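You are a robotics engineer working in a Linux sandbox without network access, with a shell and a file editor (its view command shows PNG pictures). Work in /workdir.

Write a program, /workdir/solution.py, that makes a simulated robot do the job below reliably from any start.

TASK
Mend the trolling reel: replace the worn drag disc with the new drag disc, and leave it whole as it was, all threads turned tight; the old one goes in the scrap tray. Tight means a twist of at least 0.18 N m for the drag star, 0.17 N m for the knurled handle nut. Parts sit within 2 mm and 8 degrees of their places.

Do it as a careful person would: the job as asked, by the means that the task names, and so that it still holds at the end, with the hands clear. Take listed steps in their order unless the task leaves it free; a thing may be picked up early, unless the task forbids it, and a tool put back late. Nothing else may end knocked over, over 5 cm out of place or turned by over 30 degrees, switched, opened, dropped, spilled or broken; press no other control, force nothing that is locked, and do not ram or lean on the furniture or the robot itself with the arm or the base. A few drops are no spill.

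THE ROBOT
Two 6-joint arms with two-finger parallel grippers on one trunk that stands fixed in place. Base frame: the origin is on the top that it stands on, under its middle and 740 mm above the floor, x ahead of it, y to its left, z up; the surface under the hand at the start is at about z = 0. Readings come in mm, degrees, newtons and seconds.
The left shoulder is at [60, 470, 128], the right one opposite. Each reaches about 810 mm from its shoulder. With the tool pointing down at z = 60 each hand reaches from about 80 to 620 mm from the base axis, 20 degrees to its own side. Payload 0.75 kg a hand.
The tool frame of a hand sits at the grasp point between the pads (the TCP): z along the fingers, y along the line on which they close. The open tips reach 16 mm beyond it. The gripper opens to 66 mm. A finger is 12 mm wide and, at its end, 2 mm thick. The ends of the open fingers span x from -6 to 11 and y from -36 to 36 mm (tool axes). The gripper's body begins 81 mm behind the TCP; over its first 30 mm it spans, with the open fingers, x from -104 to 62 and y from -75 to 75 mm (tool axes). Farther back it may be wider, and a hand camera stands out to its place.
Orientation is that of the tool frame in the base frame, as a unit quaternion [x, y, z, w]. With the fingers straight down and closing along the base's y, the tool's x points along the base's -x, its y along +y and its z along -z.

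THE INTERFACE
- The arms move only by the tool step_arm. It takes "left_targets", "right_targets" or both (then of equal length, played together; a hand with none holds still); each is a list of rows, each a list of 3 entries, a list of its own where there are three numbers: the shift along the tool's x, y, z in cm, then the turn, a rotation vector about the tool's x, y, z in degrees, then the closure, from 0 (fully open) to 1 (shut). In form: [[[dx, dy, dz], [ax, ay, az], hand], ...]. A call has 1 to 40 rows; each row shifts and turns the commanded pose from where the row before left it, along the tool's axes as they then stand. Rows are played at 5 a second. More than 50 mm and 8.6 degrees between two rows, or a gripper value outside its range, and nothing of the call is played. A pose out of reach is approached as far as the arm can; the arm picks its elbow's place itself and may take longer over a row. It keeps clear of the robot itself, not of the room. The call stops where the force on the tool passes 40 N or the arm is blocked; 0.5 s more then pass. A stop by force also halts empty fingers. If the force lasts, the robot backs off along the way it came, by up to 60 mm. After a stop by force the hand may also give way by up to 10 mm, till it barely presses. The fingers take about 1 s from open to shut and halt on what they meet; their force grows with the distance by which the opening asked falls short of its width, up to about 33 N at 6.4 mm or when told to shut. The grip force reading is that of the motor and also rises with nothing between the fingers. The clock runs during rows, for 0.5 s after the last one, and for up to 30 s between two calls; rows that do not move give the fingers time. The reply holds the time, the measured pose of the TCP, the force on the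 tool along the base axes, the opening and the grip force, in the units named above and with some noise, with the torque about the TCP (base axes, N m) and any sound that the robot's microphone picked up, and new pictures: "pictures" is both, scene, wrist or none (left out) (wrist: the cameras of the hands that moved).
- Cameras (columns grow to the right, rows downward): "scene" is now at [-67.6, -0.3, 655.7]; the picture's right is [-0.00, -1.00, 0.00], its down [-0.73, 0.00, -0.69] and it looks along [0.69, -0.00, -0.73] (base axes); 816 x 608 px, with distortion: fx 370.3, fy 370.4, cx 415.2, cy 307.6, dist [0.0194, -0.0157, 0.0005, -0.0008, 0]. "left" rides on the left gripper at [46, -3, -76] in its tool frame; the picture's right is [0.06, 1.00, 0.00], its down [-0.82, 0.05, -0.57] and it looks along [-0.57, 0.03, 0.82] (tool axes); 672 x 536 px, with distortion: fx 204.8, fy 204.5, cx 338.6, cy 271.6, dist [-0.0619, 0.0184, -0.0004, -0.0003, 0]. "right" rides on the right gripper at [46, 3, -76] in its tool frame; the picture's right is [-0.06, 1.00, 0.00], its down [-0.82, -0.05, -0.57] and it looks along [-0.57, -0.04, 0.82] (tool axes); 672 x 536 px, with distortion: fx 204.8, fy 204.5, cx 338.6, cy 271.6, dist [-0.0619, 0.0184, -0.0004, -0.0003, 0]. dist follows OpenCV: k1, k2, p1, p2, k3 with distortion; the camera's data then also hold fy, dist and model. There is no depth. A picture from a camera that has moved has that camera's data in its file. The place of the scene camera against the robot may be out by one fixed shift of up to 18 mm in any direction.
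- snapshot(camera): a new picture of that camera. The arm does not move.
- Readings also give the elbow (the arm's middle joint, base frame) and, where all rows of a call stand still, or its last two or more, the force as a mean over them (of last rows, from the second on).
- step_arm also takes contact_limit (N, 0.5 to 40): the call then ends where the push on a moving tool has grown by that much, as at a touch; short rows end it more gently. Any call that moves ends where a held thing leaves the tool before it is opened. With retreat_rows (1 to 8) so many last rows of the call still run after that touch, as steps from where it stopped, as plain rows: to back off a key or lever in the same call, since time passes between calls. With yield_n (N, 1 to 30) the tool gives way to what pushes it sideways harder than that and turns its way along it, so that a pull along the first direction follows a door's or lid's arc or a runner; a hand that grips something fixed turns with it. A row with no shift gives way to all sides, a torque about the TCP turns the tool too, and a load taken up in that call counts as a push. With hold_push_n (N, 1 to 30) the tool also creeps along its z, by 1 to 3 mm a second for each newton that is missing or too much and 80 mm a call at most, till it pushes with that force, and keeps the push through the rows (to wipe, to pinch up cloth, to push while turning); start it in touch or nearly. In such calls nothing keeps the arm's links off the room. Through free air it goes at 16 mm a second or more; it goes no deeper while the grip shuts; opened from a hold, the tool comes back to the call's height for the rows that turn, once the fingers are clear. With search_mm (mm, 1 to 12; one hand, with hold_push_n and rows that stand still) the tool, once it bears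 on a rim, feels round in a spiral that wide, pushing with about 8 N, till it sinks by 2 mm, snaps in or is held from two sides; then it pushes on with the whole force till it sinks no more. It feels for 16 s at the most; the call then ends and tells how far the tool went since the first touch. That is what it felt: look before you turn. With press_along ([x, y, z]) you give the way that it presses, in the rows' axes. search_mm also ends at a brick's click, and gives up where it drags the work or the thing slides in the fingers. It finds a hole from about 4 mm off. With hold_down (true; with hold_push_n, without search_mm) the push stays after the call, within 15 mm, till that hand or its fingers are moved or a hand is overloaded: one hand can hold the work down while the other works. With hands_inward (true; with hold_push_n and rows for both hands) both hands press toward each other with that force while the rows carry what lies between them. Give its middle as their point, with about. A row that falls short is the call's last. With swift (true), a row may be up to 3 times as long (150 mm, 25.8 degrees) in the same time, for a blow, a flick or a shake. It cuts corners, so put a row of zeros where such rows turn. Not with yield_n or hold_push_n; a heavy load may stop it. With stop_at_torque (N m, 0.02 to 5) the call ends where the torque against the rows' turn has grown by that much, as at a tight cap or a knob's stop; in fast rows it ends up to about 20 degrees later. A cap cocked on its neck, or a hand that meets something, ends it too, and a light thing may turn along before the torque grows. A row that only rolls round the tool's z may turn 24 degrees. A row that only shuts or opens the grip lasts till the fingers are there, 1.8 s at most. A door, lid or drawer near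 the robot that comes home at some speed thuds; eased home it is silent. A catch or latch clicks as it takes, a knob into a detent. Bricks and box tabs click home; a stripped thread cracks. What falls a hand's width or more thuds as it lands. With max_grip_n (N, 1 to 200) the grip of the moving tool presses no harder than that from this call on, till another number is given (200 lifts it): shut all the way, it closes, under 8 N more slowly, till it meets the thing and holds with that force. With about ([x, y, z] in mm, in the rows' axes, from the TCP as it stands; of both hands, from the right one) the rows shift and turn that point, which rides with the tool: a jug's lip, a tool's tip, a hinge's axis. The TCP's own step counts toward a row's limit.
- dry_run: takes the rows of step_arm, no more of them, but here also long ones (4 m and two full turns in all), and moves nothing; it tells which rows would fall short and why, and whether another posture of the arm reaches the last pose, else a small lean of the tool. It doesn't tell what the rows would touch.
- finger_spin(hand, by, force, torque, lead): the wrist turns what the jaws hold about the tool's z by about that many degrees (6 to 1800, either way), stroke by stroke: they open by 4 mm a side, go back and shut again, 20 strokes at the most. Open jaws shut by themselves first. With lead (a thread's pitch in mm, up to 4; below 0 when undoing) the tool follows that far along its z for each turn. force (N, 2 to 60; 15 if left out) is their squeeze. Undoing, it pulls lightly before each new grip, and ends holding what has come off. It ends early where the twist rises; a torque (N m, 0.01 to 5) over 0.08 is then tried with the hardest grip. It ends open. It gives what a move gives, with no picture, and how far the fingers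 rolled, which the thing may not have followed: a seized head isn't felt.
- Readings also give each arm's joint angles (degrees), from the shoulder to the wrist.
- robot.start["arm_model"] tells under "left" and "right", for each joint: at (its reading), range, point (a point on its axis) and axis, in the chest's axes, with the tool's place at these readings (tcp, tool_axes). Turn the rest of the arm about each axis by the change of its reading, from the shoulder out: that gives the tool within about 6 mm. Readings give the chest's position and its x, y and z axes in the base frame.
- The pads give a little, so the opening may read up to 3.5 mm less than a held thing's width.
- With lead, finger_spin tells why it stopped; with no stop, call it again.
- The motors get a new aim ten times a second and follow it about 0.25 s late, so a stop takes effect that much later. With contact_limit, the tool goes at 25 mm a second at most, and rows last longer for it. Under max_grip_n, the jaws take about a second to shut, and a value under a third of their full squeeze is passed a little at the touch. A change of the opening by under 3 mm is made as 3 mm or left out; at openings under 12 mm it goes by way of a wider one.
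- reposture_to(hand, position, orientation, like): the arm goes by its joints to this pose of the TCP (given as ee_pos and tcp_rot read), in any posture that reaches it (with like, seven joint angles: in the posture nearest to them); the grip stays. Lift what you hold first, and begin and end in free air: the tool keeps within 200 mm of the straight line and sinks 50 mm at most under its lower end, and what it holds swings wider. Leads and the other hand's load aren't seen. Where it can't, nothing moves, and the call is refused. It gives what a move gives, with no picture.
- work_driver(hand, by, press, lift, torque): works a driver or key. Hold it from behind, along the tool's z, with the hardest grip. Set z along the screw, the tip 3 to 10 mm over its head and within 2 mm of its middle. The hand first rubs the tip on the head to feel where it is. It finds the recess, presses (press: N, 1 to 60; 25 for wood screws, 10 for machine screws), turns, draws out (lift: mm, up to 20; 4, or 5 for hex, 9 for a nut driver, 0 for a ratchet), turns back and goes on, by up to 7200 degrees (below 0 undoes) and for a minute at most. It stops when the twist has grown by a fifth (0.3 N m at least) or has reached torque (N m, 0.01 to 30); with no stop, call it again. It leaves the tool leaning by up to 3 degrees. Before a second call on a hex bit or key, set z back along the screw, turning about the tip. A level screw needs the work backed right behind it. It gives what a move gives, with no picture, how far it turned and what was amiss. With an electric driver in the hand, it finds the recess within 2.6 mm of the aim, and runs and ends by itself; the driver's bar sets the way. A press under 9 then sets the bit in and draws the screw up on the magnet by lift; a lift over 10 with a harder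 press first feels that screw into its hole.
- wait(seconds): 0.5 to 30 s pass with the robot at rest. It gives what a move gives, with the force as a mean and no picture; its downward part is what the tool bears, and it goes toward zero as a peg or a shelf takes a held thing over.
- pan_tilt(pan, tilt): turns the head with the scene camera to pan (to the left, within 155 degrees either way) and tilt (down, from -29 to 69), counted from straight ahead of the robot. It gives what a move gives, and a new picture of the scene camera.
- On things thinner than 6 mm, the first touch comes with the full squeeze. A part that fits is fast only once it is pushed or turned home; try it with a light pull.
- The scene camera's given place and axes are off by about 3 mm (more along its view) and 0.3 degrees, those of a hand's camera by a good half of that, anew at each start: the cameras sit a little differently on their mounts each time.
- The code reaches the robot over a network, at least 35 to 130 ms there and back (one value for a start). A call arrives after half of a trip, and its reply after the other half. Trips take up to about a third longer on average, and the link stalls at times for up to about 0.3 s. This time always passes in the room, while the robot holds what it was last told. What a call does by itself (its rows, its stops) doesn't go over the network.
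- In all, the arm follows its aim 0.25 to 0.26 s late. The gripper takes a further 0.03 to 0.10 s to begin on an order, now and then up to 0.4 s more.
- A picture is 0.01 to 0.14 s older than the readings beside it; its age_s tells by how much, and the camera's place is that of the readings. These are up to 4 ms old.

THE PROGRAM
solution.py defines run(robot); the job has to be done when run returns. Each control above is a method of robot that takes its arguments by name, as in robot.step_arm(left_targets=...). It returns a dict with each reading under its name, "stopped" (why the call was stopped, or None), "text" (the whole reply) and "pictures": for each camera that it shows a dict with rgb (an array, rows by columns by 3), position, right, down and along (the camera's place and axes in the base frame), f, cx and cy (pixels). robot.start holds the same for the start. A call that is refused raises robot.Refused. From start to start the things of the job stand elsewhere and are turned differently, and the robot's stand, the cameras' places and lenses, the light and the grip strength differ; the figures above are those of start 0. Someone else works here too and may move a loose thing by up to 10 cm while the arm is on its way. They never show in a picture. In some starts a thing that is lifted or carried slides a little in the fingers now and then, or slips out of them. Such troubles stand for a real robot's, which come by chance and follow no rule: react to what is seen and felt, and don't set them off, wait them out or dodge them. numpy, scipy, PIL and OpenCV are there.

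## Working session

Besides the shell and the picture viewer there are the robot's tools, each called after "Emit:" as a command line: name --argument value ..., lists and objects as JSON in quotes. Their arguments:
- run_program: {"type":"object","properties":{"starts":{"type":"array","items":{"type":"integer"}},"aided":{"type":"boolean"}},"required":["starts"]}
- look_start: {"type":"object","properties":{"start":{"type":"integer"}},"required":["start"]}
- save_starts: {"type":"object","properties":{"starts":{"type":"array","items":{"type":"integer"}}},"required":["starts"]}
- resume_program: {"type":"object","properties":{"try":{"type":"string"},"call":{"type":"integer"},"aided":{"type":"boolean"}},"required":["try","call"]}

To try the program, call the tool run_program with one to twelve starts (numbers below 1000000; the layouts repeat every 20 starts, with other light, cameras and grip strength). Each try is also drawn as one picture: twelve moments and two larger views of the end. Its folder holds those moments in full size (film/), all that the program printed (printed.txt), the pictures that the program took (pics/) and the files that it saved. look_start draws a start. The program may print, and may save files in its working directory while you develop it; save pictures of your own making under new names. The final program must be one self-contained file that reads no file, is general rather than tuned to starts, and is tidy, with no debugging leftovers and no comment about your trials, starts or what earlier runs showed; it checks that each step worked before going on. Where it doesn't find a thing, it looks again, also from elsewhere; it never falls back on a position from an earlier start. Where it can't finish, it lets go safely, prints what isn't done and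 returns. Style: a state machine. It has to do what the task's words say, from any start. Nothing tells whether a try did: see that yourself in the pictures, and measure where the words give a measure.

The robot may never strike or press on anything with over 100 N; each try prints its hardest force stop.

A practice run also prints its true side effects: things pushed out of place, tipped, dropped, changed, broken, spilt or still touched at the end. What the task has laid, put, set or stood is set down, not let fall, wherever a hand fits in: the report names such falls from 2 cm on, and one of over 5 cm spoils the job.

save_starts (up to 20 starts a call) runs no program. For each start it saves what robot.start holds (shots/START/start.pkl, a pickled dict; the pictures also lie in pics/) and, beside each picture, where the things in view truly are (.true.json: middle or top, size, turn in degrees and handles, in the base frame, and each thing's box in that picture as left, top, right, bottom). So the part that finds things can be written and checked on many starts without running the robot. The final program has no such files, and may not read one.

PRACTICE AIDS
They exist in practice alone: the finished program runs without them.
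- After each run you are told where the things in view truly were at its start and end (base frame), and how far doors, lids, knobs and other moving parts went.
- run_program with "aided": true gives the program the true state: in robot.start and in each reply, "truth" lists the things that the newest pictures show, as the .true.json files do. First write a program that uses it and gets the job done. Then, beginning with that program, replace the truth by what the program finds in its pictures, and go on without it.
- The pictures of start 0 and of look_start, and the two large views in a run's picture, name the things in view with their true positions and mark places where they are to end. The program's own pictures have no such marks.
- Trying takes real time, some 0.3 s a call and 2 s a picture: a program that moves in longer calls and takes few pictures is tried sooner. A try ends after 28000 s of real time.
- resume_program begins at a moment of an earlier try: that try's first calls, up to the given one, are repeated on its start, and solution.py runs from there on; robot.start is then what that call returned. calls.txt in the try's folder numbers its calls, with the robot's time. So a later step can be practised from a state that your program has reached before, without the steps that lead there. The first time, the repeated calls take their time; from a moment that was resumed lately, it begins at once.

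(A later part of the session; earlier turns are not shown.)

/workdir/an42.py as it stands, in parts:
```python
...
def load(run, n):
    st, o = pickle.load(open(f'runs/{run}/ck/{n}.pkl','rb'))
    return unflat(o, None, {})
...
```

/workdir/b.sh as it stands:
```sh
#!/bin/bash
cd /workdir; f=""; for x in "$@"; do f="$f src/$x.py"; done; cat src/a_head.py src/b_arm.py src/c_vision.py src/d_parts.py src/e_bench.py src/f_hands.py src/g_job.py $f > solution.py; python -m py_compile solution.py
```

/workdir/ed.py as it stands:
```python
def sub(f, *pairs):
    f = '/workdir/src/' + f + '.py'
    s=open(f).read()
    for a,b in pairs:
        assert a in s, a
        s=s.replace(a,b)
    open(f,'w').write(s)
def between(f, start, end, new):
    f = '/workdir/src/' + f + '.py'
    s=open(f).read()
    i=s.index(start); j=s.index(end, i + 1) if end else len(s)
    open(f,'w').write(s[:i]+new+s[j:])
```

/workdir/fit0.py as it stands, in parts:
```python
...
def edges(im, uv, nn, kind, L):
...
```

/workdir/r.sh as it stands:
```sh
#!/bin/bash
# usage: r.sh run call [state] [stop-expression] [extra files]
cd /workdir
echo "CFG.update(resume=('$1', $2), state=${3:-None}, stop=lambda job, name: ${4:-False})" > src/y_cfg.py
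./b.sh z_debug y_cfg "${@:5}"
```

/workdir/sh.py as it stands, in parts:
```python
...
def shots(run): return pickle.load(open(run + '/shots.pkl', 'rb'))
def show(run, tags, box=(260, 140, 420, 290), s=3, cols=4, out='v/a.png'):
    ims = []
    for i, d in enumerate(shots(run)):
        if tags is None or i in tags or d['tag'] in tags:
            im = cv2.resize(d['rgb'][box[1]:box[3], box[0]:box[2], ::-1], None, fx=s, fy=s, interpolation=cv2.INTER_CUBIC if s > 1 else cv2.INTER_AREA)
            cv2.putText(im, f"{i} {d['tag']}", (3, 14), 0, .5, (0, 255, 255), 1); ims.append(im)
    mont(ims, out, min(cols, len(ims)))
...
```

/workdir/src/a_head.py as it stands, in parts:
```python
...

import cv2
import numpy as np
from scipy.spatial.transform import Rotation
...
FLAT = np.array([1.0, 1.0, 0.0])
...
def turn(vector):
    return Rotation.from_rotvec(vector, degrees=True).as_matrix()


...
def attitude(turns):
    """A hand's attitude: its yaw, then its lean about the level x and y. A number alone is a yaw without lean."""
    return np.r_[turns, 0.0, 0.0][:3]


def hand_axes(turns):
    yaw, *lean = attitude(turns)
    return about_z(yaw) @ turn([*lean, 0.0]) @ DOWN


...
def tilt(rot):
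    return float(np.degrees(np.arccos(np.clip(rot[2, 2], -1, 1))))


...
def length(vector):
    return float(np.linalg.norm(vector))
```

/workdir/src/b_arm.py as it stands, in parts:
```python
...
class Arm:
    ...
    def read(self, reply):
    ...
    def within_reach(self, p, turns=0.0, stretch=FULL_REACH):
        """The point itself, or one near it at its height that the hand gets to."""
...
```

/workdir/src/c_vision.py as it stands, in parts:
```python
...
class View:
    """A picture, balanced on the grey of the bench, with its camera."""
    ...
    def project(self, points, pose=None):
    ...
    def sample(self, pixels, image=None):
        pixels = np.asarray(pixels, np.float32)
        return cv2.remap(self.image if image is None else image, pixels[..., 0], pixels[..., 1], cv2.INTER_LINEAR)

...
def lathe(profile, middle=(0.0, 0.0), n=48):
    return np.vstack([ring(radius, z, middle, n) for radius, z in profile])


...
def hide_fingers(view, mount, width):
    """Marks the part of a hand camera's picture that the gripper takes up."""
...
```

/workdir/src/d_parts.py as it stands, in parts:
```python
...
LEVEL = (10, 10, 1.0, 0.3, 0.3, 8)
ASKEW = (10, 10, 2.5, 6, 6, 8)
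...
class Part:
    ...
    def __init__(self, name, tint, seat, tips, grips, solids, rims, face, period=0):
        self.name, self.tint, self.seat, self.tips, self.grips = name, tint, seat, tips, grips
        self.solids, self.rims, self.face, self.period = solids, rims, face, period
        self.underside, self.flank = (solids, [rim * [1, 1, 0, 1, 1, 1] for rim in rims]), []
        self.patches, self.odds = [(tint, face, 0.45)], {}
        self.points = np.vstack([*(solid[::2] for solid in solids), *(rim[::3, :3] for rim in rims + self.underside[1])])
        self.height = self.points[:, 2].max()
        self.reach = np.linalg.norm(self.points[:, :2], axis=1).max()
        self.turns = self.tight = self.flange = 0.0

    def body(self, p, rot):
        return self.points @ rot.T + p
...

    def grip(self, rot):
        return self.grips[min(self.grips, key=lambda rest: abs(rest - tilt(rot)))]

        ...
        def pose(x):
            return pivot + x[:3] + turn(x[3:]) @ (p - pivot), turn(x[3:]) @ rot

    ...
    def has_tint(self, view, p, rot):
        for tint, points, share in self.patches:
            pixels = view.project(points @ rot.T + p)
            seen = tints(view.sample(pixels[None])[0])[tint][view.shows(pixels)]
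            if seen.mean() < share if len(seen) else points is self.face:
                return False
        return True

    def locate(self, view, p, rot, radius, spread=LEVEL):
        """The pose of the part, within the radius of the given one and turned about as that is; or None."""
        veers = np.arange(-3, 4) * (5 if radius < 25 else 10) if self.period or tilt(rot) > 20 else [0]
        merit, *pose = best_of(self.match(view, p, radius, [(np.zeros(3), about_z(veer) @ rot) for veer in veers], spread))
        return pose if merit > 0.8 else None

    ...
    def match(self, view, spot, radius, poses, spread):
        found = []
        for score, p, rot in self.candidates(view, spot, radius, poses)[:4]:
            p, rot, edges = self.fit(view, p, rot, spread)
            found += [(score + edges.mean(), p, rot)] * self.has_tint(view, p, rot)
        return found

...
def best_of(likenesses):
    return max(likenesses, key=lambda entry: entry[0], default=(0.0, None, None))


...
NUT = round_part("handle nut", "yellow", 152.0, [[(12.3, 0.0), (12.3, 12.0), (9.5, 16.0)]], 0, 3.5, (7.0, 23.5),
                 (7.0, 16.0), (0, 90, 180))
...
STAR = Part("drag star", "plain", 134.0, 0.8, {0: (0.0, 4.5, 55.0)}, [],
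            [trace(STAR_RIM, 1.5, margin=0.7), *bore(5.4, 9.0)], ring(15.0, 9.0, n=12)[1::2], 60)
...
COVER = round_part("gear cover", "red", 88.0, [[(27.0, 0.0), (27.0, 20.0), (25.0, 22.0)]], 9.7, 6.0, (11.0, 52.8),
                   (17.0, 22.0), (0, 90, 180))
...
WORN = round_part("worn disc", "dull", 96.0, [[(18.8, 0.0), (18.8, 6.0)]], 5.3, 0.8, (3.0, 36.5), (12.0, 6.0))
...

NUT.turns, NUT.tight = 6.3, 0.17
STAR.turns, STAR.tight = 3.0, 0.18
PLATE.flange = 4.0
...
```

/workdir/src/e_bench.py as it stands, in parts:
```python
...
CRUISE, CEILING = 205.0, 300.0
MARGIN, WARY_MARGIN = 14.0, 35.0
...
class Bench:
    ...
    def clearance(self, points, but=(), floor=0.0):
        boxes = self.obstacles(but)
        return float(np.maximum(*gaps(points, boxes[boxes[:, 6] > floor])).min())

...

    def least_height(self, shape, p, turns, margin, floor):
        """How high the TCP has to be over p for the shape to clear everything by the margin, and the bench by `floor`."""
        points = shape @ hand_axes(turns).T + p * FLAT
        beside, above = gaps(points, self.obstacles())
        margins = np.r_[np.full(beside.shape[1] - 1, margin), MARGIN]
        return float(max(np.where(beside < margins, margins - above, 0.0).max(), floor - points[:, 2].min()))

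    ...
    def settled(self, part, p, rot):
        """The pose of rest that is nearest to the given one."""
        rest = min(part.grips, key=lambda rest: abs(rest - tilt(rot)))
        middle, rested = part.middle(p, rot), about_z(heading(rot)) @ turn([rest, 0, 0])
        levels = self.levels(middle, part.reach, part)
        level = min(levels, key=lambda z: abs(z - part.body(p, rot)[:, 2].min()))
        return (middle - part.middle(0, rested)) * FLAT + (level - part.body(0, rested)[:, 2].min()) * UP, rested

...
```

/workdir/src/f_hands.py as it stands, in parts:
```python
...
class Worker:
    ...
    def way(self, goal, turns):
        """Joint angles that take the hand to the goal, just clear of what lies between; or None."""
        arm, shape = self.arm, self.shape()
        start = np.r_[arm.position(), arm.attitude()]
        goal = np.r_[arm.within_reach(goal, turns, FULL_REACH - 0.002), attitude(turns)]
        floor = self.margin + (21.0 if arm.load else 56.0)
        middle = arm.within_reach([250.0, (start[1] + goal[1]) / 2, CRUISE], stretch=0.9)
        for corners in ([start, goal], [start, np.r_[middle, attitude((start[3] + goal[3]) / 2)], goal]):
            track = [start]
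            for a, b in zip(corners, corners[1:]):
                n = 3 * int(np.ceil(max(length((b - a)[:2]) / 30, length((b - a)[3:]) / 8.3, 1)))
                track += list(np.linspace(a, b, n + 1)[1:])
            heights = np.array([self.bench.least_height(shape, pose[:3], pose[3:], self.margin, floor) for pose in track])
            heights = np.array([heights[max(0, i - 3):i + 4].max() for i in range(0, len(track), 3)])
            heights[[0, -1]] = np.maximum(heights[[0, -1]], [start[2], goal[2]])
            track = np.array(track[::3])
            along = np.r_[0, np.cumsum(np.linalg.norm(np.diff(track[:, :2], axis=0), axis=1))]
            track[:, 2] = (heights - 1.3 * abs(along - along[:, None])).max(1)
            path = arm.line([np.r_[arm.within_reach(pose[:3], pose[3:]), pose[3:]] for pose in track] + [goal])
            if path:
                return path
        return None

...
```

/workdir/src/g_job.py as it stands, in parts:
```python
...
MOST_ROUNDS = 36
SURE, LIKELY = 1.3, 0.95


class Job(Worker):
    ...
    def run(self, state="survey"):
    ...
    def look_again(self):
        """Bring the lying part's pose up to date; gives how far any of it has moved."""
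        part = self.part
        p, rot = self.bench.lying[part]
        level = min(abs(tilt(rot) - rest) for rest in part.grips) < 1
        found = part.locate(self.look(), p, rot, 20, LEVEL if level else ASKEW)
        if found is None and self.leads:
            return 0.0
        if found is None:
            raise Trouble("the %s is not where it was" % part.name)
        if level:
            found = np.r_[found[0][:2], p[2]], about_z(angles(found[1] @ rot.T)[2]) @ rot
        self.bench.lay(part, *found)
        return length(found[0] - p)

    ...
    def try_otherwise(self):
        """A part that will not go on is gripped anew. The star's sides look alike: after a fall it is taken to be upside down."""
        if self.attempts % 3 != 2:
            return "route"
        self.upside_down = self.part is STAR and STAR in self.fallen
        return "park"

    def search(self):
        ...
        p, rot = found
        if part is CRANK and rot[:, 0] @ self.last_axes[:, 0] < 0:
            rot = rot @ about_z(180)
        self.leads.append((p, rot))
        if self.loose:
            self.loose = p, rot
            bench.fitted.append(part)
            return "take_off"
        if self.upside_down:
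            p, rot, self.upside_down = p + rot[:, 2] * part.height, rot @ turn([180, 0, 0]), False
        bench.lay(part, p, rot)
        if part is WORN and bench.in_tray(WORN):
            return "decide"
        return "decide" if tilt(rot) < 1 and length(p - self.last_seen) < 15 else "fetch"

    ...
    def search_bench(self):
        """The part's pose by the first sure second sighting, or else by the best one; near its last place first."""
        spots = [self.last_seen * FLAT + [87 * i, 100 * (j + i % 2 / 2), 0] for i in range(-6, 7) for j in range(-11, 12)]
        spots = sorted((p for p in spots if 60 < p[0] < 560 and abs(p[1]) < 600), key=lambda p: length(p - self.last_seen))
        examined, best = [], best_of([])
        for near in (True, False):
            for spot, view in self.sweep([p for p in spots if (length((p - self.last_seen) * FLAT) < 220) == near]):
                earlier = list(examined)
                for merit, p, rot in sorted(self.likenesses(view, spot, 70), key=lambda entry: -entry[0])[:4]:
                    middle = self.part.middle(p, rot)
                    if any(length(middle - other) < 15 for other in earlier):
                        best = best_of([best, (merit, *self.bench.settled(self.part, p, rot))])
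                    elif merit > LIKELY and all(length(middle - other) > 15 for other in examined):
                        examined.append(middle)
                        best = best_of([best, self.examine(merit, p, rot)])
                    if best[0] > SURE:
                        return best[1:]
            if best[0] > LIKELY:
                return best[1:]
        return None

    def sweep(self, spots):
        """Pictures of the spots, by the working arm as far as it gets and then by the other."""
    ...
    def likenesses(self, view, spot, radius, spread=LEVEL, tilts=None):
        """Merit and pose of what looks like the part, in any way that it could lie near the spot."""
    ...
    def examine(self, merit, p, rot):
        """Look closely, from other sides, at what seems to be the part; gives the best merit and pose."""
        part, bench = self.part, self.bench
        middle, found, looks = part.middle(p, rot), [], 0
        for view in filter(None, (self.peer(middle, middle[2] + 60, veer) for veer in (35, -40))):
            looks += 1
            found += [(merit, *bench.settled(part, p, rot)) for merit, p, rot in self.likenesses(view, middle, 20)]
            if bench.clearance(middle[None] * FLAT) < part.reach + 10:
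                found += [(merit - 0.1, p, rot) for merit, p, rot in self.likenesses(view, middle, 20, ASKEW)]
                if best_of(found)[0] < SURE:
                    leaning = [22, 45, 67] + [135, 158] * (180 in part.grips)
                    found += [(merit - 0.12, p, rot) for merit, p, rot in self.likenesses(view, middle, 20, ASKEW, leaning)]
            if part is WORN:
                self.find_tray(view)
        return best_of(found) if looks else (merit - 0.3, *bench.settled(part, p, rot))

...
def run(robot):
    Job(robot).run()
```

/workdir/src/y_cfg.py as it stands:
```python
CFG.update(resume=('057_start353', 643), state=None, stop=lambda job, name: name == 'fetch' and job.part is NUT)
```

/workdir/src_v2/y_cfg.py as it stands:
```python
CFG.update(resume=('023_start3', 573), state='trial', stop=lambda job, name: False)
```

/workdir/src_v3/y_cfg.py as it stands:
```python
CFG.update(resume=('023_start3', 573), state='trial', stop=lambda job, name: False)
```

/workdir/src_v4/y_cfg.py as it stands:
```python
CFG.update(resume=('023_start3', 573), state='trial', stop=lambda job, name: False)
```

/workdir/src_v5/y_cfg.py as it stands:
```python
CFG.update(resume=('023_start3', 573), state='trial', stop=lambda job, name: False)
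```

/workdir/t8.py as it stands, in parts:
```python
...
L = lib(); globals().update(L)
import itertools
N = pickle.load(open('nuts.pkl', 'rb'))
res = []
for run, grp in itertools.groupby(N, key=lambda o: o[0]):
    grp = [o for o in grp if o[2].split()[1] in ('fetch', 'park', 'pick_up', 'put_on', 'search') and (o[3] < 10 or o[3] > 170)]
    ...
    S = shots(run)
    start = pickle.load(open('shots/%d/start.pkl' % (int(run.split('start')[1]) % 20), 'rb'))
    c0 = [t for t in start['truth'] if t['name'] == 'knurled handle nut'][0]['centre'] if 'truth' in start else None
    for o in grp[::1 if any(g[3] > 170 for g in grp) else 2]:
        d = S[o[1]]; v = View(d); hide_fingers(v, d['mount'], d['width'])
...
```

View /workdir/v/a.png

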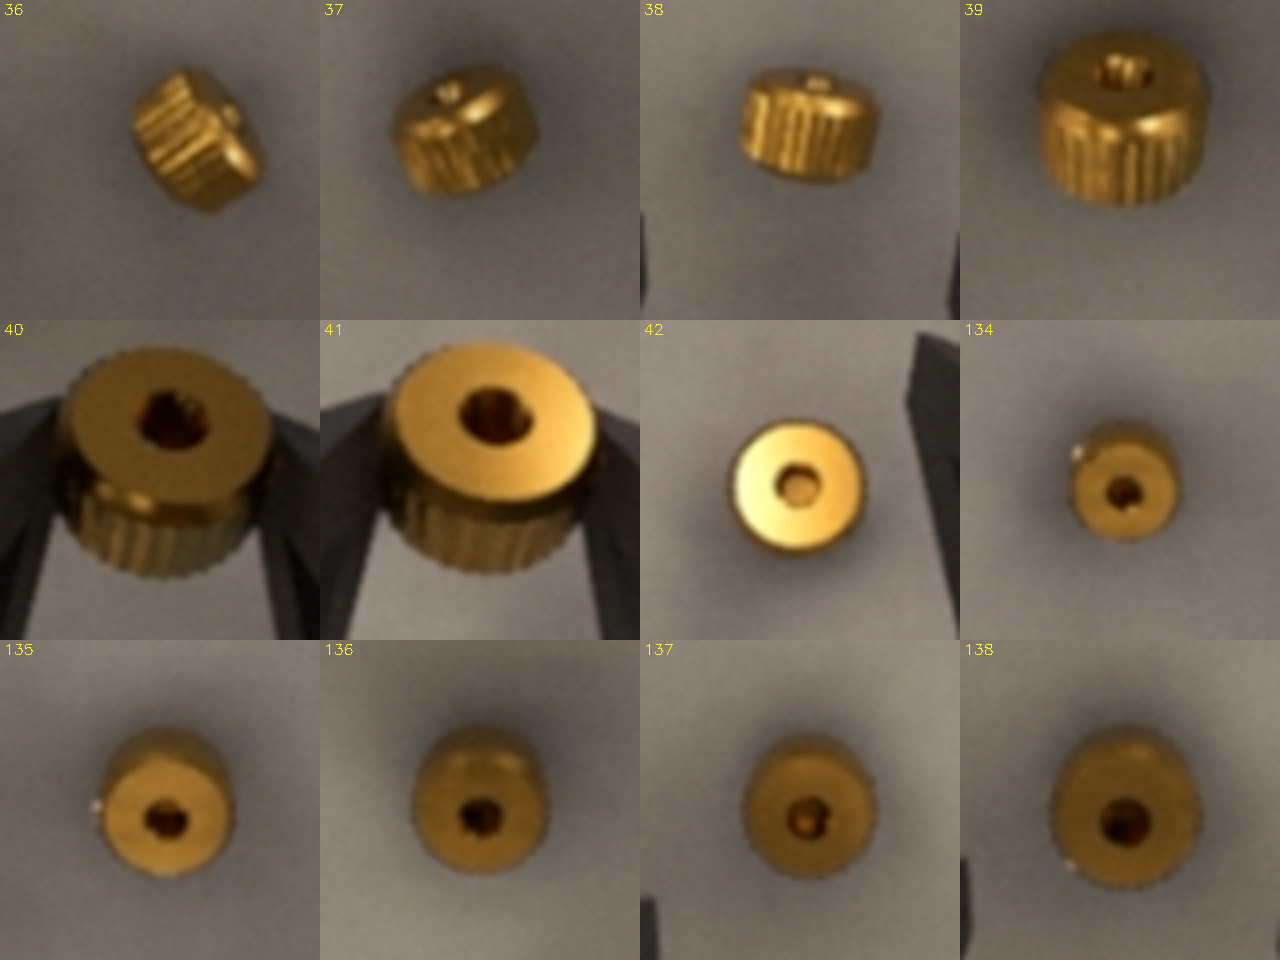

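```bash
cd /workdir && python3 - <<'E'
s = open('t8.py').read()
i = s.index("    start = pickle"); j = s.index("    for o in grp[")
s = s[:i] + "    c0 = [o[4] for o in N if o[0].endswith('start' + run.split('start')[1]) and o[2].split()[1] == 'take_off'][:1]\n    if not c0: continue\n    c0 = c0[0]\n" + s[j:]
open('t8.py', 'w').write(s)
E
time python3 t8.py
```

```text
1 False 294 [0.59 0.66 0.82 1.   1.08 1.3  1.64 2.28 3.43]
1 True 96 [0.06 0.06 0.07 0.12 0.16 0.22 0.42 0.58 0.62]
2 False 294 [0.29 0.34 0.42 0.64 0.79 0.86 0.99 1.05 1.29]
2 True 96 [0.05 0.05 0.06 0.09 0.13 0.19 0.33 0.57 0.6 ]
real	0m11.599s
user	0m9.255s
sys	0m1.954s
```

View /workdir/v/a.png

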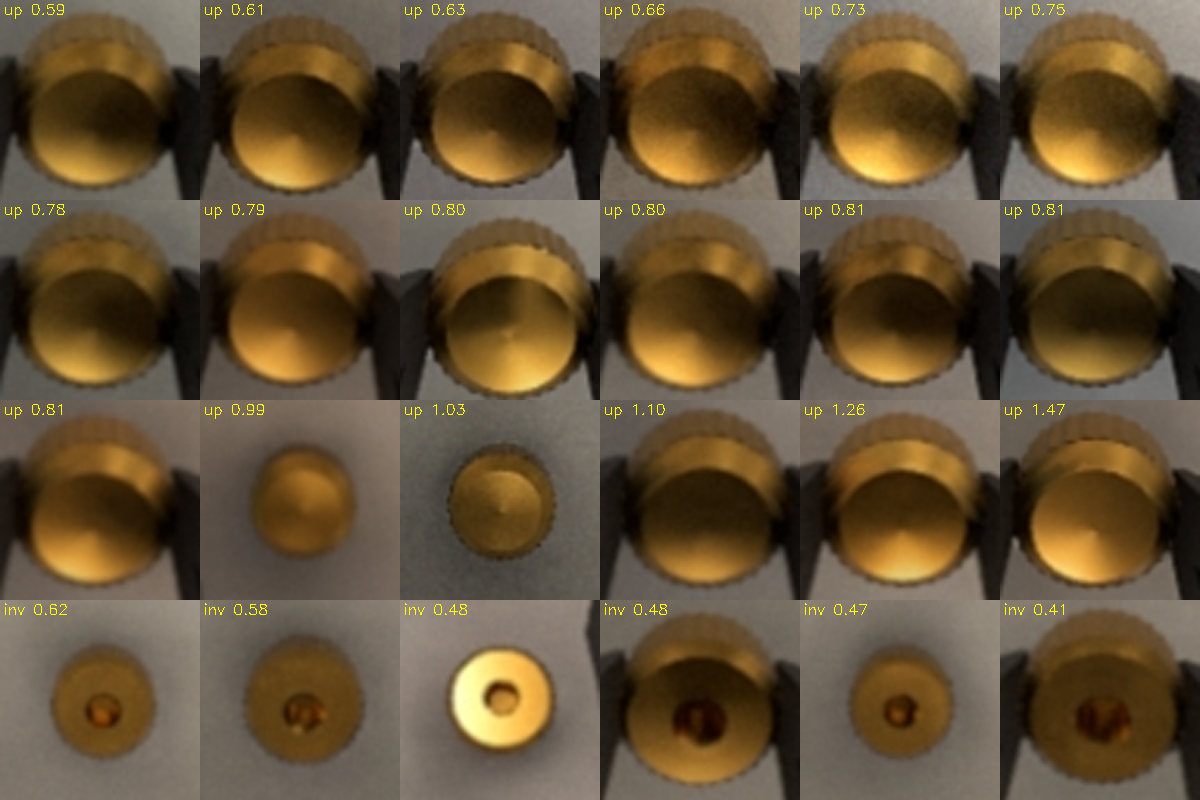

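```bash
cd /workdir && cat > e27.py <<'E'
from ed import *
sub('a_head', ("import cv2\n", "import itertools\n\nimport cv2\n"))
sub('d_parts', ("""    def grip(self, rot):
""", """    def overturned(self, p, rot):
        return p + rot[:, 2] * self.height, rot @ turn([0, 180, 0])

    def grip(self, rot):
"""), ("""    def locate(self, view""", '''    def right_way_round(self, view, p, rot):
        """The pose, turned end for end if the end in sight gainsays it: a blind bore shows dark, and only from below."""
        camera = rot.T @ (view.p - self.middle(p, rot))
        if not self.blind or abs(camera[2]) < 0.7 * length(camera):
            return p, rot
        top = camera[2] > 0
        inner, outer = (view.project(lathe([(r, top * self.height) for r in radii], n=16) @ rot.T + p)
                        for radii in ((1.0, 2.2, 3.4), (7.0,)))
        bore, face = (np.percentile(view.sample(pixels[None]).mean(-1), 15) for pixels in (inner, outer))
        return self.overturned(p, rot) if (bore < 0.45 * face if top else bore > 0.85 * face) else (p, rot)

    def locate(self, view'''), ("""            found += [(score + edges.mean(), p, rot)] * self.has_tint(view, p, rot)
""", """            if self.has_tint(view, p, rot):
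                found.append((score + edges.mean(), *self.right_way_round(view, p, rot)))
"""), ("""        self.turns = self.tight = self.flange = 0.0
""", """        self.turns = self.tight = self.flange = 0.0
        self.blind = False
"""), ("NUT.turns, NUT.tight = 6.3, 0.17\n", "NUT.turns, NUT.tight, NUT.blind = 6.3, 0.17, True\n"))
sub('e_bench', ("""    def least_height(self, shape, p, turns, margin, floor):
""", """    def least_height(self, shape, p, turns, margin, floor, post_margin=MARGIN):
"""), ("margin), MARGIN]", "margin), post_margin]"))
sub('f_hands', ("""        middle = arm.within_reach([250.0, (start[1] + goal[1]) / 2, CRUISE], stretch=0.9)
        for corners in ([start, goal], [start, np.r_[middle, attitude((start[3] + goal[3]) / 2)], goal]):
""", """        from_post = min(self.bench.room_at_post(shape, pose[:3], pose[3:]) for pose in (start, goal))
        limits = self.margin, floor, np.clip(from_post - 2, 0, MARGIN)
        middle = arm.within_reach([250.0, (start[1] + goal[1]) / 2, CRUISE], stretch=0.9)
        middle = np.r_[middle, attitude((start[3] + goal[3]) / 2)]
        outward = start + np.r_[70 * start[:2] / length(start[:2]), np.zeros(4)]
        for corners in ([start, goal], [start, middle, goal], [start, outward, middle, goal]):
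"""), ("pose[3:], self.margin, floor) for pose in track])", "pose[3:], *limits) for pose in track])"))
sub('e_bench', ("""    def least_height(self""", """    def room_at_post(self, shape, p, turns):
        return self.clearance(shape @ hand_axes(turns).T + p, floor=CEILING)

    def least_height(self"""))
sub('g_job', ("SURE, LIKELY = 1.3, 0.95\n", "SURE, LIKELY = 1.3, 0.95\nLEANING = [22, 45, 67]\n"),
("""        if found is None and self.leads:
            return 0.0
        if found is None:
""", """        if found is None and self.leads:
            return 0.0
        if found is None or found[1][:, 2] @ rot[:, 2] < 0:
"""),
("""        \"\"\"A part that will not go on is gripped anew. The star's sides look alike: after a fall it is taken to be upside down.\"\"\"
""", """        \"\"\"A part that will not go on is gripped anew; if it has had a fall, it is taken to be upside down.\"\"\"
"""), ("self.part is STAR and STAR in self.fallen", "self.part in self.fallen and self.part in (STAR, NUT, COVER)"),
("""        if self.upside_down:
            p, rot, self.upside_down = p + rot[:, 2] * part.height, rot @ turn([180, 0, 0]), False
""", """        if self.upside_down or part.blind and abs(rot[2, 2]) < 0.5 and rot[:, 2] @ self.last_axes[:, 2] < -0.6:
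            p, rot = part.overturned(p, rot)
        self.upside_down = False
"""),
("""        examined, best = [], best_of([])
        for near in (True, False):
            for spot, view in self.sweep([p for p in spots if (length((p - self.last_seen) * FLAT) < 220) == near]):
                earlier = list(examined)
                for merit, p, rot in sorted(self.likenesses(view, spot, 70), key=lambda entry: -entry[0])[:4]:
                    middle = self.part.middle(p, rot)
                    if any(length(middle - other) < 15 for other in earlier):
                        best = best_of([best, (merit, *self.bench.settled(self.part, p, rot))])
""", """        count = sum(length((p - self.last_seen) * FLAT) < 220 for p in spots)
        near, near_again = itertools.tee(self.sweep(spots[:count]))
        examined, best = [], best_of([])
        for views, spread, tilts in ((near, LEVEL, None), (near_again, ASKEW, LEANING), (self.sweep(spots[count:]), LEVEL, None)):
            for spot, view in views:
                earlier = list(examined)
                for merit, p, rot in sorted(self.likenesses(view, spot, 70, spread, tilts), key=lambda entry: -entry[0])[:4]:
                    middle = self.part.middle(p, rot)
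                    if tilts and self.bench.clearance(middle[None] * FLAT) > self.part.reach + 10:
                        continue
                    if not tilts and any(length(middle - other) < 15 for other in earlier):
                        best = best_of([best, (merit, *self.bench.settled(self.part, p, rot))])
"""), ("leaning = [22, 45, 67] + [135, 158]", "leaning = LEANING + [135, 158]"))
E
python3 e27.py && ./b.sh z_debug && cat > t9.py <<'E'
from an42 import *
import time
job = load('060_start364', 385)
print('way', job.way(np.array([300., -450, 280]), 0.0) is not None, job.way(np.array([200., 100, 130]), 40.0) is not None)
job = load('060_start364', 350); job.bench.lying.pop(WORN, None)
S = pickle.load(open('runs/060_start364/shots.pkl', 'rb'))
spots = {50: (341,-98), 51: (341,-198), 52: (341,2), 53: (254,-148), 54: (428,-148), 55: (254,-48), 56: (428,-48), 59: (428,-248)}
for i, s in spots.items():
    d = S[i]; v = View(d); hide_fingers(v, d['mount'], d['width']); t = time.time()
    L = sorted(job.likenesses(v, np.r_[s, 0.], 70, ASKEW, LEANING), key=lambda e: -e[0])[:3]
    print(i, '%.1fs' % (time.time() - t), [('%.2f' % m, WORN.middle(p, r).round(), round(tilt(r))) for m, p, r in L])
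E
python3 t9.py; python3 - <<'E'
import sys; sys.path.insert(0, '/workdir')
from sh import *
show('runs/060_start364', [50, 53, 54, 56], box=(136, 40, 536, 400), s=1, cols=4)
E
```

```text
way True True
50 4.3s [('1.46', array([ 348., -102.,   16.]), 62), ('1.45', array([ 348., -101.,   15.]), 62), ('0.70', array([ 348., -102.,   16.]), 46)]
51 2.8s []
52 5.4s [('1.01', array([327.,  73.,  16.]), 50), ('0.94', array([405.,  75.,  15.]), 49)]
53 1.1s [('0.85', array([ 332., -113.,   19.]), 47), ('0.57', array([ 332., -111.,   12.]), 57)]
54 2.3s []
55 0.6s [('0.64', array([ 322., -110.,   19.]), 46), ('0.60', array([327., -92.,  18.]), 69)]
56 4.1s [('0.93', array([ 352., -102.,   19.]), 42), ('0.88', array([350., -98.,  21.]), 68), ('0.86', array([ 352., -101.,   17.]), 44)]
59 1.6s []
```

View /workdir/v/a.png

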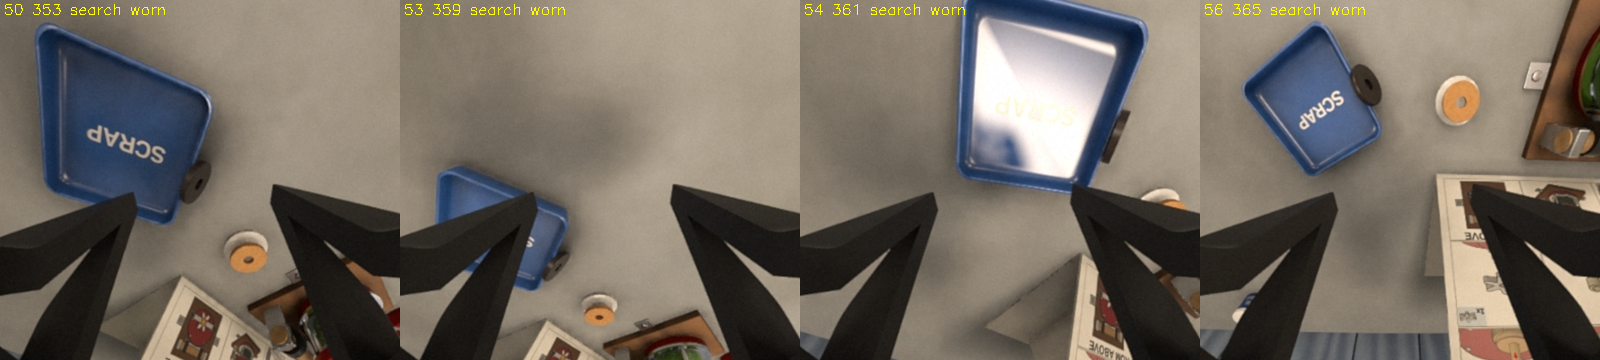

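```bash
cd /workdir && ./r.sh 060_start358 104 None "name == 'take_off' and job.part is CRANK"
```

```text
(no output)
```

Emit:
resume_program --try "060_start358" --call 104 --aided true

```text
start 358: the program ran to its end; ended at 432 s after 120 calls; force stops 0; side effects: none; picture: runs/061_start358/film.png
truly, at the start (base frame, mm): new drag disc middle [278.0, -32.0, 19.0], turned -102.0 degrees; drag spring stack middle [300.0, 100.0, 118.0], turned -90.0 degrees; crank handle middle [300.0, 100.0, 160.0], turned -90.0 degrees; gear cover middle [300.0, 100.0, 99.0], turned -90.0 degrees; drag star middle [300.0, 100.0, 138.0], turned -90.0 degrees; knurled handle nut middle [300.0, 100.0, 160.0], turned -90.0 degrees; scrap tray top [388.0, -68.0, 4.0], turned 97.0 degrees; white stand middle [278.0, -32.0, 8.0], turned -102.0 degrees; leaflet middle [635.0, 95.0, 133.0], turned -110.0 degrees; scrap tray middle [388.0, -68.0, 11.0], turned 97.0 degrees
truly, at the end (base frame, mm): new drag disc middle [278.0, -32.0, 19.0], turned -102.0 degrees; drag spring stack middle [300.0, 100.0, 118.0], turned -90.0 degrees; crank handle middle [300.0, 100.0, 160.0], turned -89.0 degrees; gear cover middle [300.0, 100.0, 99.0], turned -90.0 degrees; drag star middle [300.0, 100.0, 138.0], turned -90.0 degrees; knurled handle nut middle [356.0, 368.0, 8.0], turned 140.0 degrees; scrap tray top [388.0, -68.0, 4.0], turned 97.0 degrees; leaflet middle [635.0, 95.0, 133.0], turned -110.0 degrees; white stand middle [278.0, -32.0, 8.0], turned -102.0 degrees; scrap tray middle [388.0, -68.0, 11.0], turned 97.0 degrees; fishing line spool middle [740.0, 600.0, 43.0], turned -90.0 degrees
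```

```bash
cd /workdir && cut -c1-200 runs/061_start358/log.txt | grep -v 'reel #\|70  none' | tail -50; ./r.sh 060_start364 350 None "name == 'fetch' and job.part is NEW"
```

```text
    likeliest #18 [227.5 302.4   0. ] 70 leaning none true [518 435 -3] yaw 69 tilt 90
    likeliest #18 [401.5   2.4   0. ] 70 leaning none true [518 435 -3] yaw 69 tilt 90
    likeliest #18 [401.5 302.4   0. ] 70 leaning none true [518 435 -3] yaw 69 tilt 90
    likeliest #18 [140.5 152.4   0. ] 70 leaning none true [518 435 -3] yaw 69 tilt 90
    likeliest #18 [488.5 152.4   0. ] 70 leaning none true [518 435 -3] yaw 69 tilt 90
    likeliest #18 [314.5 352.4   0. ] 70 leaning none true [518 435 -3] yaw 69 tilt 90
    likeliest #18 [314.5 -47.6   0. ] 70 leaning none true [518 435 -3] yaw 69 tilt 90
    likeliest #18 [140.5  52.4   0. ] 70 leaning none true [518 435 -3] yaw 69 tilt 90
    likeliest #18 [140.5 252.4   0. ] 70 leaning none true [518 435 -3] yaw 69 tilt 90
    likeliest #18 [488.5  52.4   0. ] 70 leaning none true [518 435 -3] yaw 69 tilt 90
    likeliest #18 [488.5 252.4   0. ] 70 leaning none true [518 435 -3] yaw 69 tilt 90
    likeliest #26 [488.5 452.4   0. ] 70  1.28 [525.4 418.8  10.6] tilt 90 yaw -105 true [518 435 -3] yaw 69 tilt 90
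    likeliest #27 [517.7 420.9  10.6] 20  1.47 [525.  419.1  11.5] tilt 90 yaw -114 true [518 435 -3] yaw 69 tilt 90
    likeliest #28 [517.7 420.9  10.6] 20  1.25 [524.9 418.6  10.9] tilt 90 yaw -102 true [518 435 -3] yaw 69 tilt 90
  FOUND 0.00 [525.  419.1  12.3] tilt 90 yaw -114 true [518 435 -3] yaw 69 tilt 90
== fetch handle nut [left] call 163 t 359
    locate #29 handle nut r 20 at [525.5 418.4   9.5] off [ 0.5 -0.8 -2.8] rot [ 57.6 -85.3 -85.1] 0.74 | 0.67 true [518 435 -3] yaw 69 tilt 90
    locate #30 handle nut r 20 at [525.2 417.2   9.6] off [-0.3 -1.2 -2.7] rot [ 53.8 -89.5 -89.2] 0.72 | 0.46 true [518 435 -3] yaw 69 tilt 90
== pick_up handle nut [left] call 168 t 364
  bear above -1.4 err [-0.1 -0.1 -1.4] p [517.7 421.   20.3] lean [ -0.2 -27.1] yaw -27.7 w 38.4 f [-4.7  1.5 14. ] tw -0.00
  close True [23.8] err [ 0.4 -0.6  0.6] p [518.2 420.5  22.2] lean [  0.1 -27.1] yaw -27.8 w 23.8 f [ 3.2 -0.6 -1.6] tw -0.00
    locate #31 handle nut r 12 at [508.8 426.5  45.9] off [-13.5   8.8   0.7] rot [84.6 43.7 42.8] 0.75 | 0.90 true [516 437 30] yaw 65 tilt 91
    hold [11.7  1.5  4.6] [92.1 84.4 47.1]
== park handle nut [left] call 180 t 378
  place [366. 372.   0.] [-27.7  -6.2 -43.6]
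    locate #32 handle nut r 12 at [363.3 370.2  64.9] off [ 4.2 -4.9 -1.5] rot [60.1 42.5 55.4] 0.69 | 0.59 true [366 387 52] yaw 98 tilt 75
    hold [ 8.4 -0.5  9.9] [88.1 86.5 63.5]
  bear above -3.1 err [-0.5 -0.8 -3.1] p [358.8 376.   21.3] lean [ -6.3 -43.3] yaw -27.8 w 23.8 f [-0.3 -2.5  5.5] tw 0.05
== search handle nut [left] call 189 t 389
    on shaft #32 None 0.69 | 0.59 true [366 387 52] yaw 98 tilt 75
    likeliest #33 [365.3 372.2   0. ] 70  1.41 [368.1 371.9  10.9] tilt 90 yaw -117 true [363 390 -3] yaw 66 tilt 90
    likeliest #34 [360.9 375.5  10.9] 20  1.35 [367.4 372.   11.5] tilt 90 yaw -121 true [363 390 -3] yaw 66 tilt 90
    likeliest #35 [360.9 375.5  10.9] 20  1.32 [367.8 372.3  10.8] tilt 90 yaw -109 true [363 390 -3] yaw 66 tilt 90
  FOUND 0.00 [367.4 372.   12.3] tilt 90 yaw -121 true [363 390 -3] yaw 66 tilt 90
== fetch handle nut [left] call 196 t 400
    locate #36 handle nut r 20 at [354.8 378.9   9.7] off [ 1.1 -1.3 -2.6] rot [79.5 49.7 49.8] 0.55 | 0.56 true [363 390 -3] yaw 66 tilt 90
    locate #37 handle nut r 20 at [354.1 378.7  10.6] off [-0.7 -0.2 -1.7] rot [79.6 50.1 50. ] 0.68 | 0.68 true [363 390 -3] yaw 66 tilt 90
== pick_up handle nut [left] call 201 t 406
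  bear above -2.7 err [ 0.7 -0.6 -2.7] p [367.2 372.2  16.2] lean [-0.2 26.7] yaw -25.5 w 39.8 f [-1.3  1.1  9.8] tw 0.04
  close True [23.8] err [ 1.2 -0.4 -1.6] p [367.7 372.4  17.4] lean [-0.2 26.5] yaw -25.7 w 23.8 f [ 2.8 -1.4  3.7] tw 0.13
    locate #38 handle nut r 12 at [356.  382.4  45.7] off [ 2.   3.  -1.6] rot [78.1 48.6 49.5] 0.77 | 0.81 true [363 391 32] yaw 63 tilt 90
    hold [10.   3.6 12.4] [48.2 47.1 79.6]
== park handle nut [left] call 215 t 422
  place [354. 348.   0.] [-25.6  -0.9 -44. ]
    locate #39 handle nut r 12 at [344.1 347.2  57.9] off [-4.8 -4.4  1.1] rot [17.1 13.8 66.3] 0.49 | 0.98 true [351 364 52] yaw 139 tilt 20
    hold [11.2 -2.4 10. ] [49.2 50.2 82.6]
  bear above 1.3 err [1.3 1.8 1.3] p [354.9 352.5  20.3] lean [ -0.4 -44.1] yaw -24.8 w 23.8 f [-0.1 -0.1  9.6] tw -0.02
    locate #40 handle nut r 15 at [355.8 350.9   0.4] off [0.5 1.1 0.4] rot [ 0.1  0.  54.5] 0.77 | 0.66 true [356 368 0] yaw 140 tilt 0
== take_off crank [left] call 224 t 432
END call 224 t 432.0
```

Emit:
resume_program --try "060_start364" --call 350 --aided true

```text
start 364: the program ran to its end; ended at 1754 s after 492 calls; force stops 0; side effects: none; picture: runs/062_start364/film.png
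truly, at the start (base frame, mm): new drag disc middle [356.0, -13.0, 19.0], turned -66.0 degrees; drag spring stack middle [300.0, 150.0, 118.0], turned -90.0 degrees; crank handle middle [300.0, 150.0, 160.0], turned -90.0 degrees; gear cover middle [300.0, 150.0, 99.0], turned -90.0 degrees; drag star middle [300.0, 150.0, 138.0], turned -90.0 degrees; knurled handle nut middle [300.0, 150.0, 160.0], turned -90.0 degrees; scrap tray top [367.0, -166.0, 4.0], turned -61.0 degrees; leaflet middle [535.0, 182.0, 133.0], turned -90.0 degrees; white stand middle [356.0, -13.0, 8.0], turned -66.0 degrees; scrap tray middle [367.0, -166.0, 11.0], turned -61.0 degrees
truly, at the end (base frame, mm): main gear middle [300.0, 150.0, 92.0], turned -90.0 degrees; new drag disc middle [356.0, -13.0, 19.0], turned -66.0 degrees; pressure plate middle [313.0, 430.0, 6.0], turned -90.0 degrees; drag spring stack middle [313.0, 358.0, 4.0], turned -90.0 degrees; spacer sleeve middle [313.0, 301.0, 6.0], turned -90.0 degrees; crank handle middle [407.0, 290.0, 15.0], turned -89.0 degrees; gear cover middle [243.0, 277.0, 11.0], turned -90.0 degrees; knurled handle nut middle [372.0, 450.0, 8.0], turned -21.0 degrees; worn drag disc middle [281.0, -101.0, 18.0], turned -179.0 degrees; scrap tray top [277.0, -161.0, 4.0], turned -89.0 degrees; leaflet middle [535.0, 182.0, 133.0], turned -90.0 degrees; scrap tray middle [277.0, -161.0, 11.0], turned -89.0 degrees
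Stopped, because the scrap tray is not to be seen. Not done: the new disc is not refitted; the pressure plate is not refitted; the gear cover is not refitted; the spring stack is not refitted; the spacer sleeve is not refitted; the drag star is not refitted; the crank is not refitted; the handle nut is not refitted; the worn disc is not in the scrap tray.
```

```bash
cd /workdir && cut -c1-200 runs/062_start364/log.txt | grep -v 'reel #\|70  none\|70  0\.' | tail -50
```

```text
    tray False [ 502.5 -704.4   -0. ] true [457 -917 96] yaw -90 tilt 1
    tray False [ 502.5 -704.4   -0. ] true [457 -917 96] yaw -90 tilt 1
    tray False [ 502.5 -704.4   -0. ] true [458 -917 97] yaw -90 tilt 1
    tray False [ 502.5 -704.4   -0. ] true [458 -917 97] yaw -90 tilt 1
  RAISED Trouble('the scrap tray is not to be seen') p [ 468.  -853.3  127.3] lean [-0.1 -0.1] yaw -0.1 w 8.3 f [-15.5  15.3  -5.2] tw 0.16
== recover worn disc [right] call 814 t 1706
== scrap worn disc [right] call 815 t 1708
    MOVED scrap tray [458.0, -917.0, 109.0] [515.0, -765.0, 104.0]
    locate #135 worn disc r 12 NONE | true [520 -708 89] yaw -176 tilt 89
    locate #135 worn disc r 26 NONE 0.21 | 0.15 true [520 -708 89] yaw -176 tilt 89
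    hold [ 2.4 -0.6 12.9] [  7.   17.6 138. ]
    tray False [ 502.5 -704.4   -0. ] true [515 -765 92] yaw -90 tilt 1
    MOVED scrap tray [515.0, -765.0, 104.0] [459.0, -914.0, 106.0]
    tray False [ 502.5 -704.4   -0. ] true [459 -914 94] yaw -90 tilt 1
    tray False [ 502.5 -704.4   -0. ] true [459 -914 94] yaw -90 tilt 1
    tray False [ 502.5 -704.4   -0. ] true [459 -914 94] yaw -90 tilt 1
    tray False [ 502.5 -704.4   -0. ] true [459 -914 94] yaw -90 tilt 1
  RAISED Trouble('the scrap tray is not to be seen') p [ 469.7 -850.1  125.1] lean [0.1 0.1] yaw -0.1 w 8.3 f [-14.2  14.3  -5. ] tw 0.10
== give_up worn disc [right] call 822 t 1722
== recover worn disc [right] call 822 t 1722
== park worn disc [right] call 823 t 1723
  place [234. -36.   0.] [ -0.1  11.1 -10. ]
    MOVED scrap tray [459.0, -914.0, 106.0] [226.0, -107.0, 48.0]
    locate #136 worn disc r 12 NONE | true [229 -52 42] yaw -158 tilt 78
    locate #136 worn disc r 26 NONE 0.30 | 0.17 true [229 -52 42] yaw -158 tilt 78
    hold [ 2.4 -0.6 12.9] [  7.   17.6 138. ]
  place [270. -48.   0.] [  0.3  11.1 -10. ]
    MOVED scrap tray [226.0, -107.0, 48.0] [263.0, -116.0, 50.0]
    locate #137 worn disc r 12 NONE | true [266 -61 45] yaw -157 tilt 78
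    locate #137 worn disc r 26 NONE 0.30 | 0.18 true [266 -61 45] yaw -157 tilt 78
    hold [ 2.4 -0.6 12.9] [  7.   17.6 138. ]
  place [306. -72.   0.] [  0.4  11.1 -10. ]
    MOVED scrap tray [263.0, -116.0, 50.0] [297.0, -138.0, 48.0]
    locate #138 worn disc r 12 NONE | true [300 -83 43] yaw -157 tilt 78
    locate #138 worn disc r 26 NONE 0.30 | 0.18 true [300 -83 43] yaw -157 tilt 78
    hold [ 2.4 -0.6 12.9] [  7.   17.6 138. ]
  place [246. -72.   0.] [  0.5  11.1 -10. ]
    MOVED scrap tray [297.0, -138.0, 48.0] [241.0, -138.0, 49.0]
    locate #139 worn disc r 12 NONE | true [244 -83 44] yaw -156 tilt 78
    locate #139 worn disc r 26 NONE 0.29 | 0.19 true [244 -83 44] yaw -156 tilt 78
    hold [ 2.4 -0.6 12.9] [  7.   17.6 138. ]
  place [282. -96.   0.] [  0.7  11.1 -10. ]
    MOVED scrap tray [241.0, -138.0, 49.0] [275.0, -161.0, 48.0]
    locate #140 worn disc r 12 NONE | true [278 -106 42] yaw -156 tilt 78
    locate #140 worn disc r 26 NONE 0.29 | 0.20 true [278 -106 42] yaw -156 tilt 78
    hold [ 2.4 -0.6 12.9] [  7.   17.6 138. ]
  bear above 5.8 err [1.2 1.1 5.8] p [283.4 -96.8  22.8] lean [ 11.5 -10.6] yaw 1.3 w 10.2 f [1.2 2.1 7.5] tw -0.30
    MOVED scrap tray [275.0, -161.0, 48.0] [277.0, -161.0, 11.0]
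    locate #141 worn disc r 15 NONE | true [281 -101 -6] yaw -179 tilt 90
END call 842 t 1753.6
```

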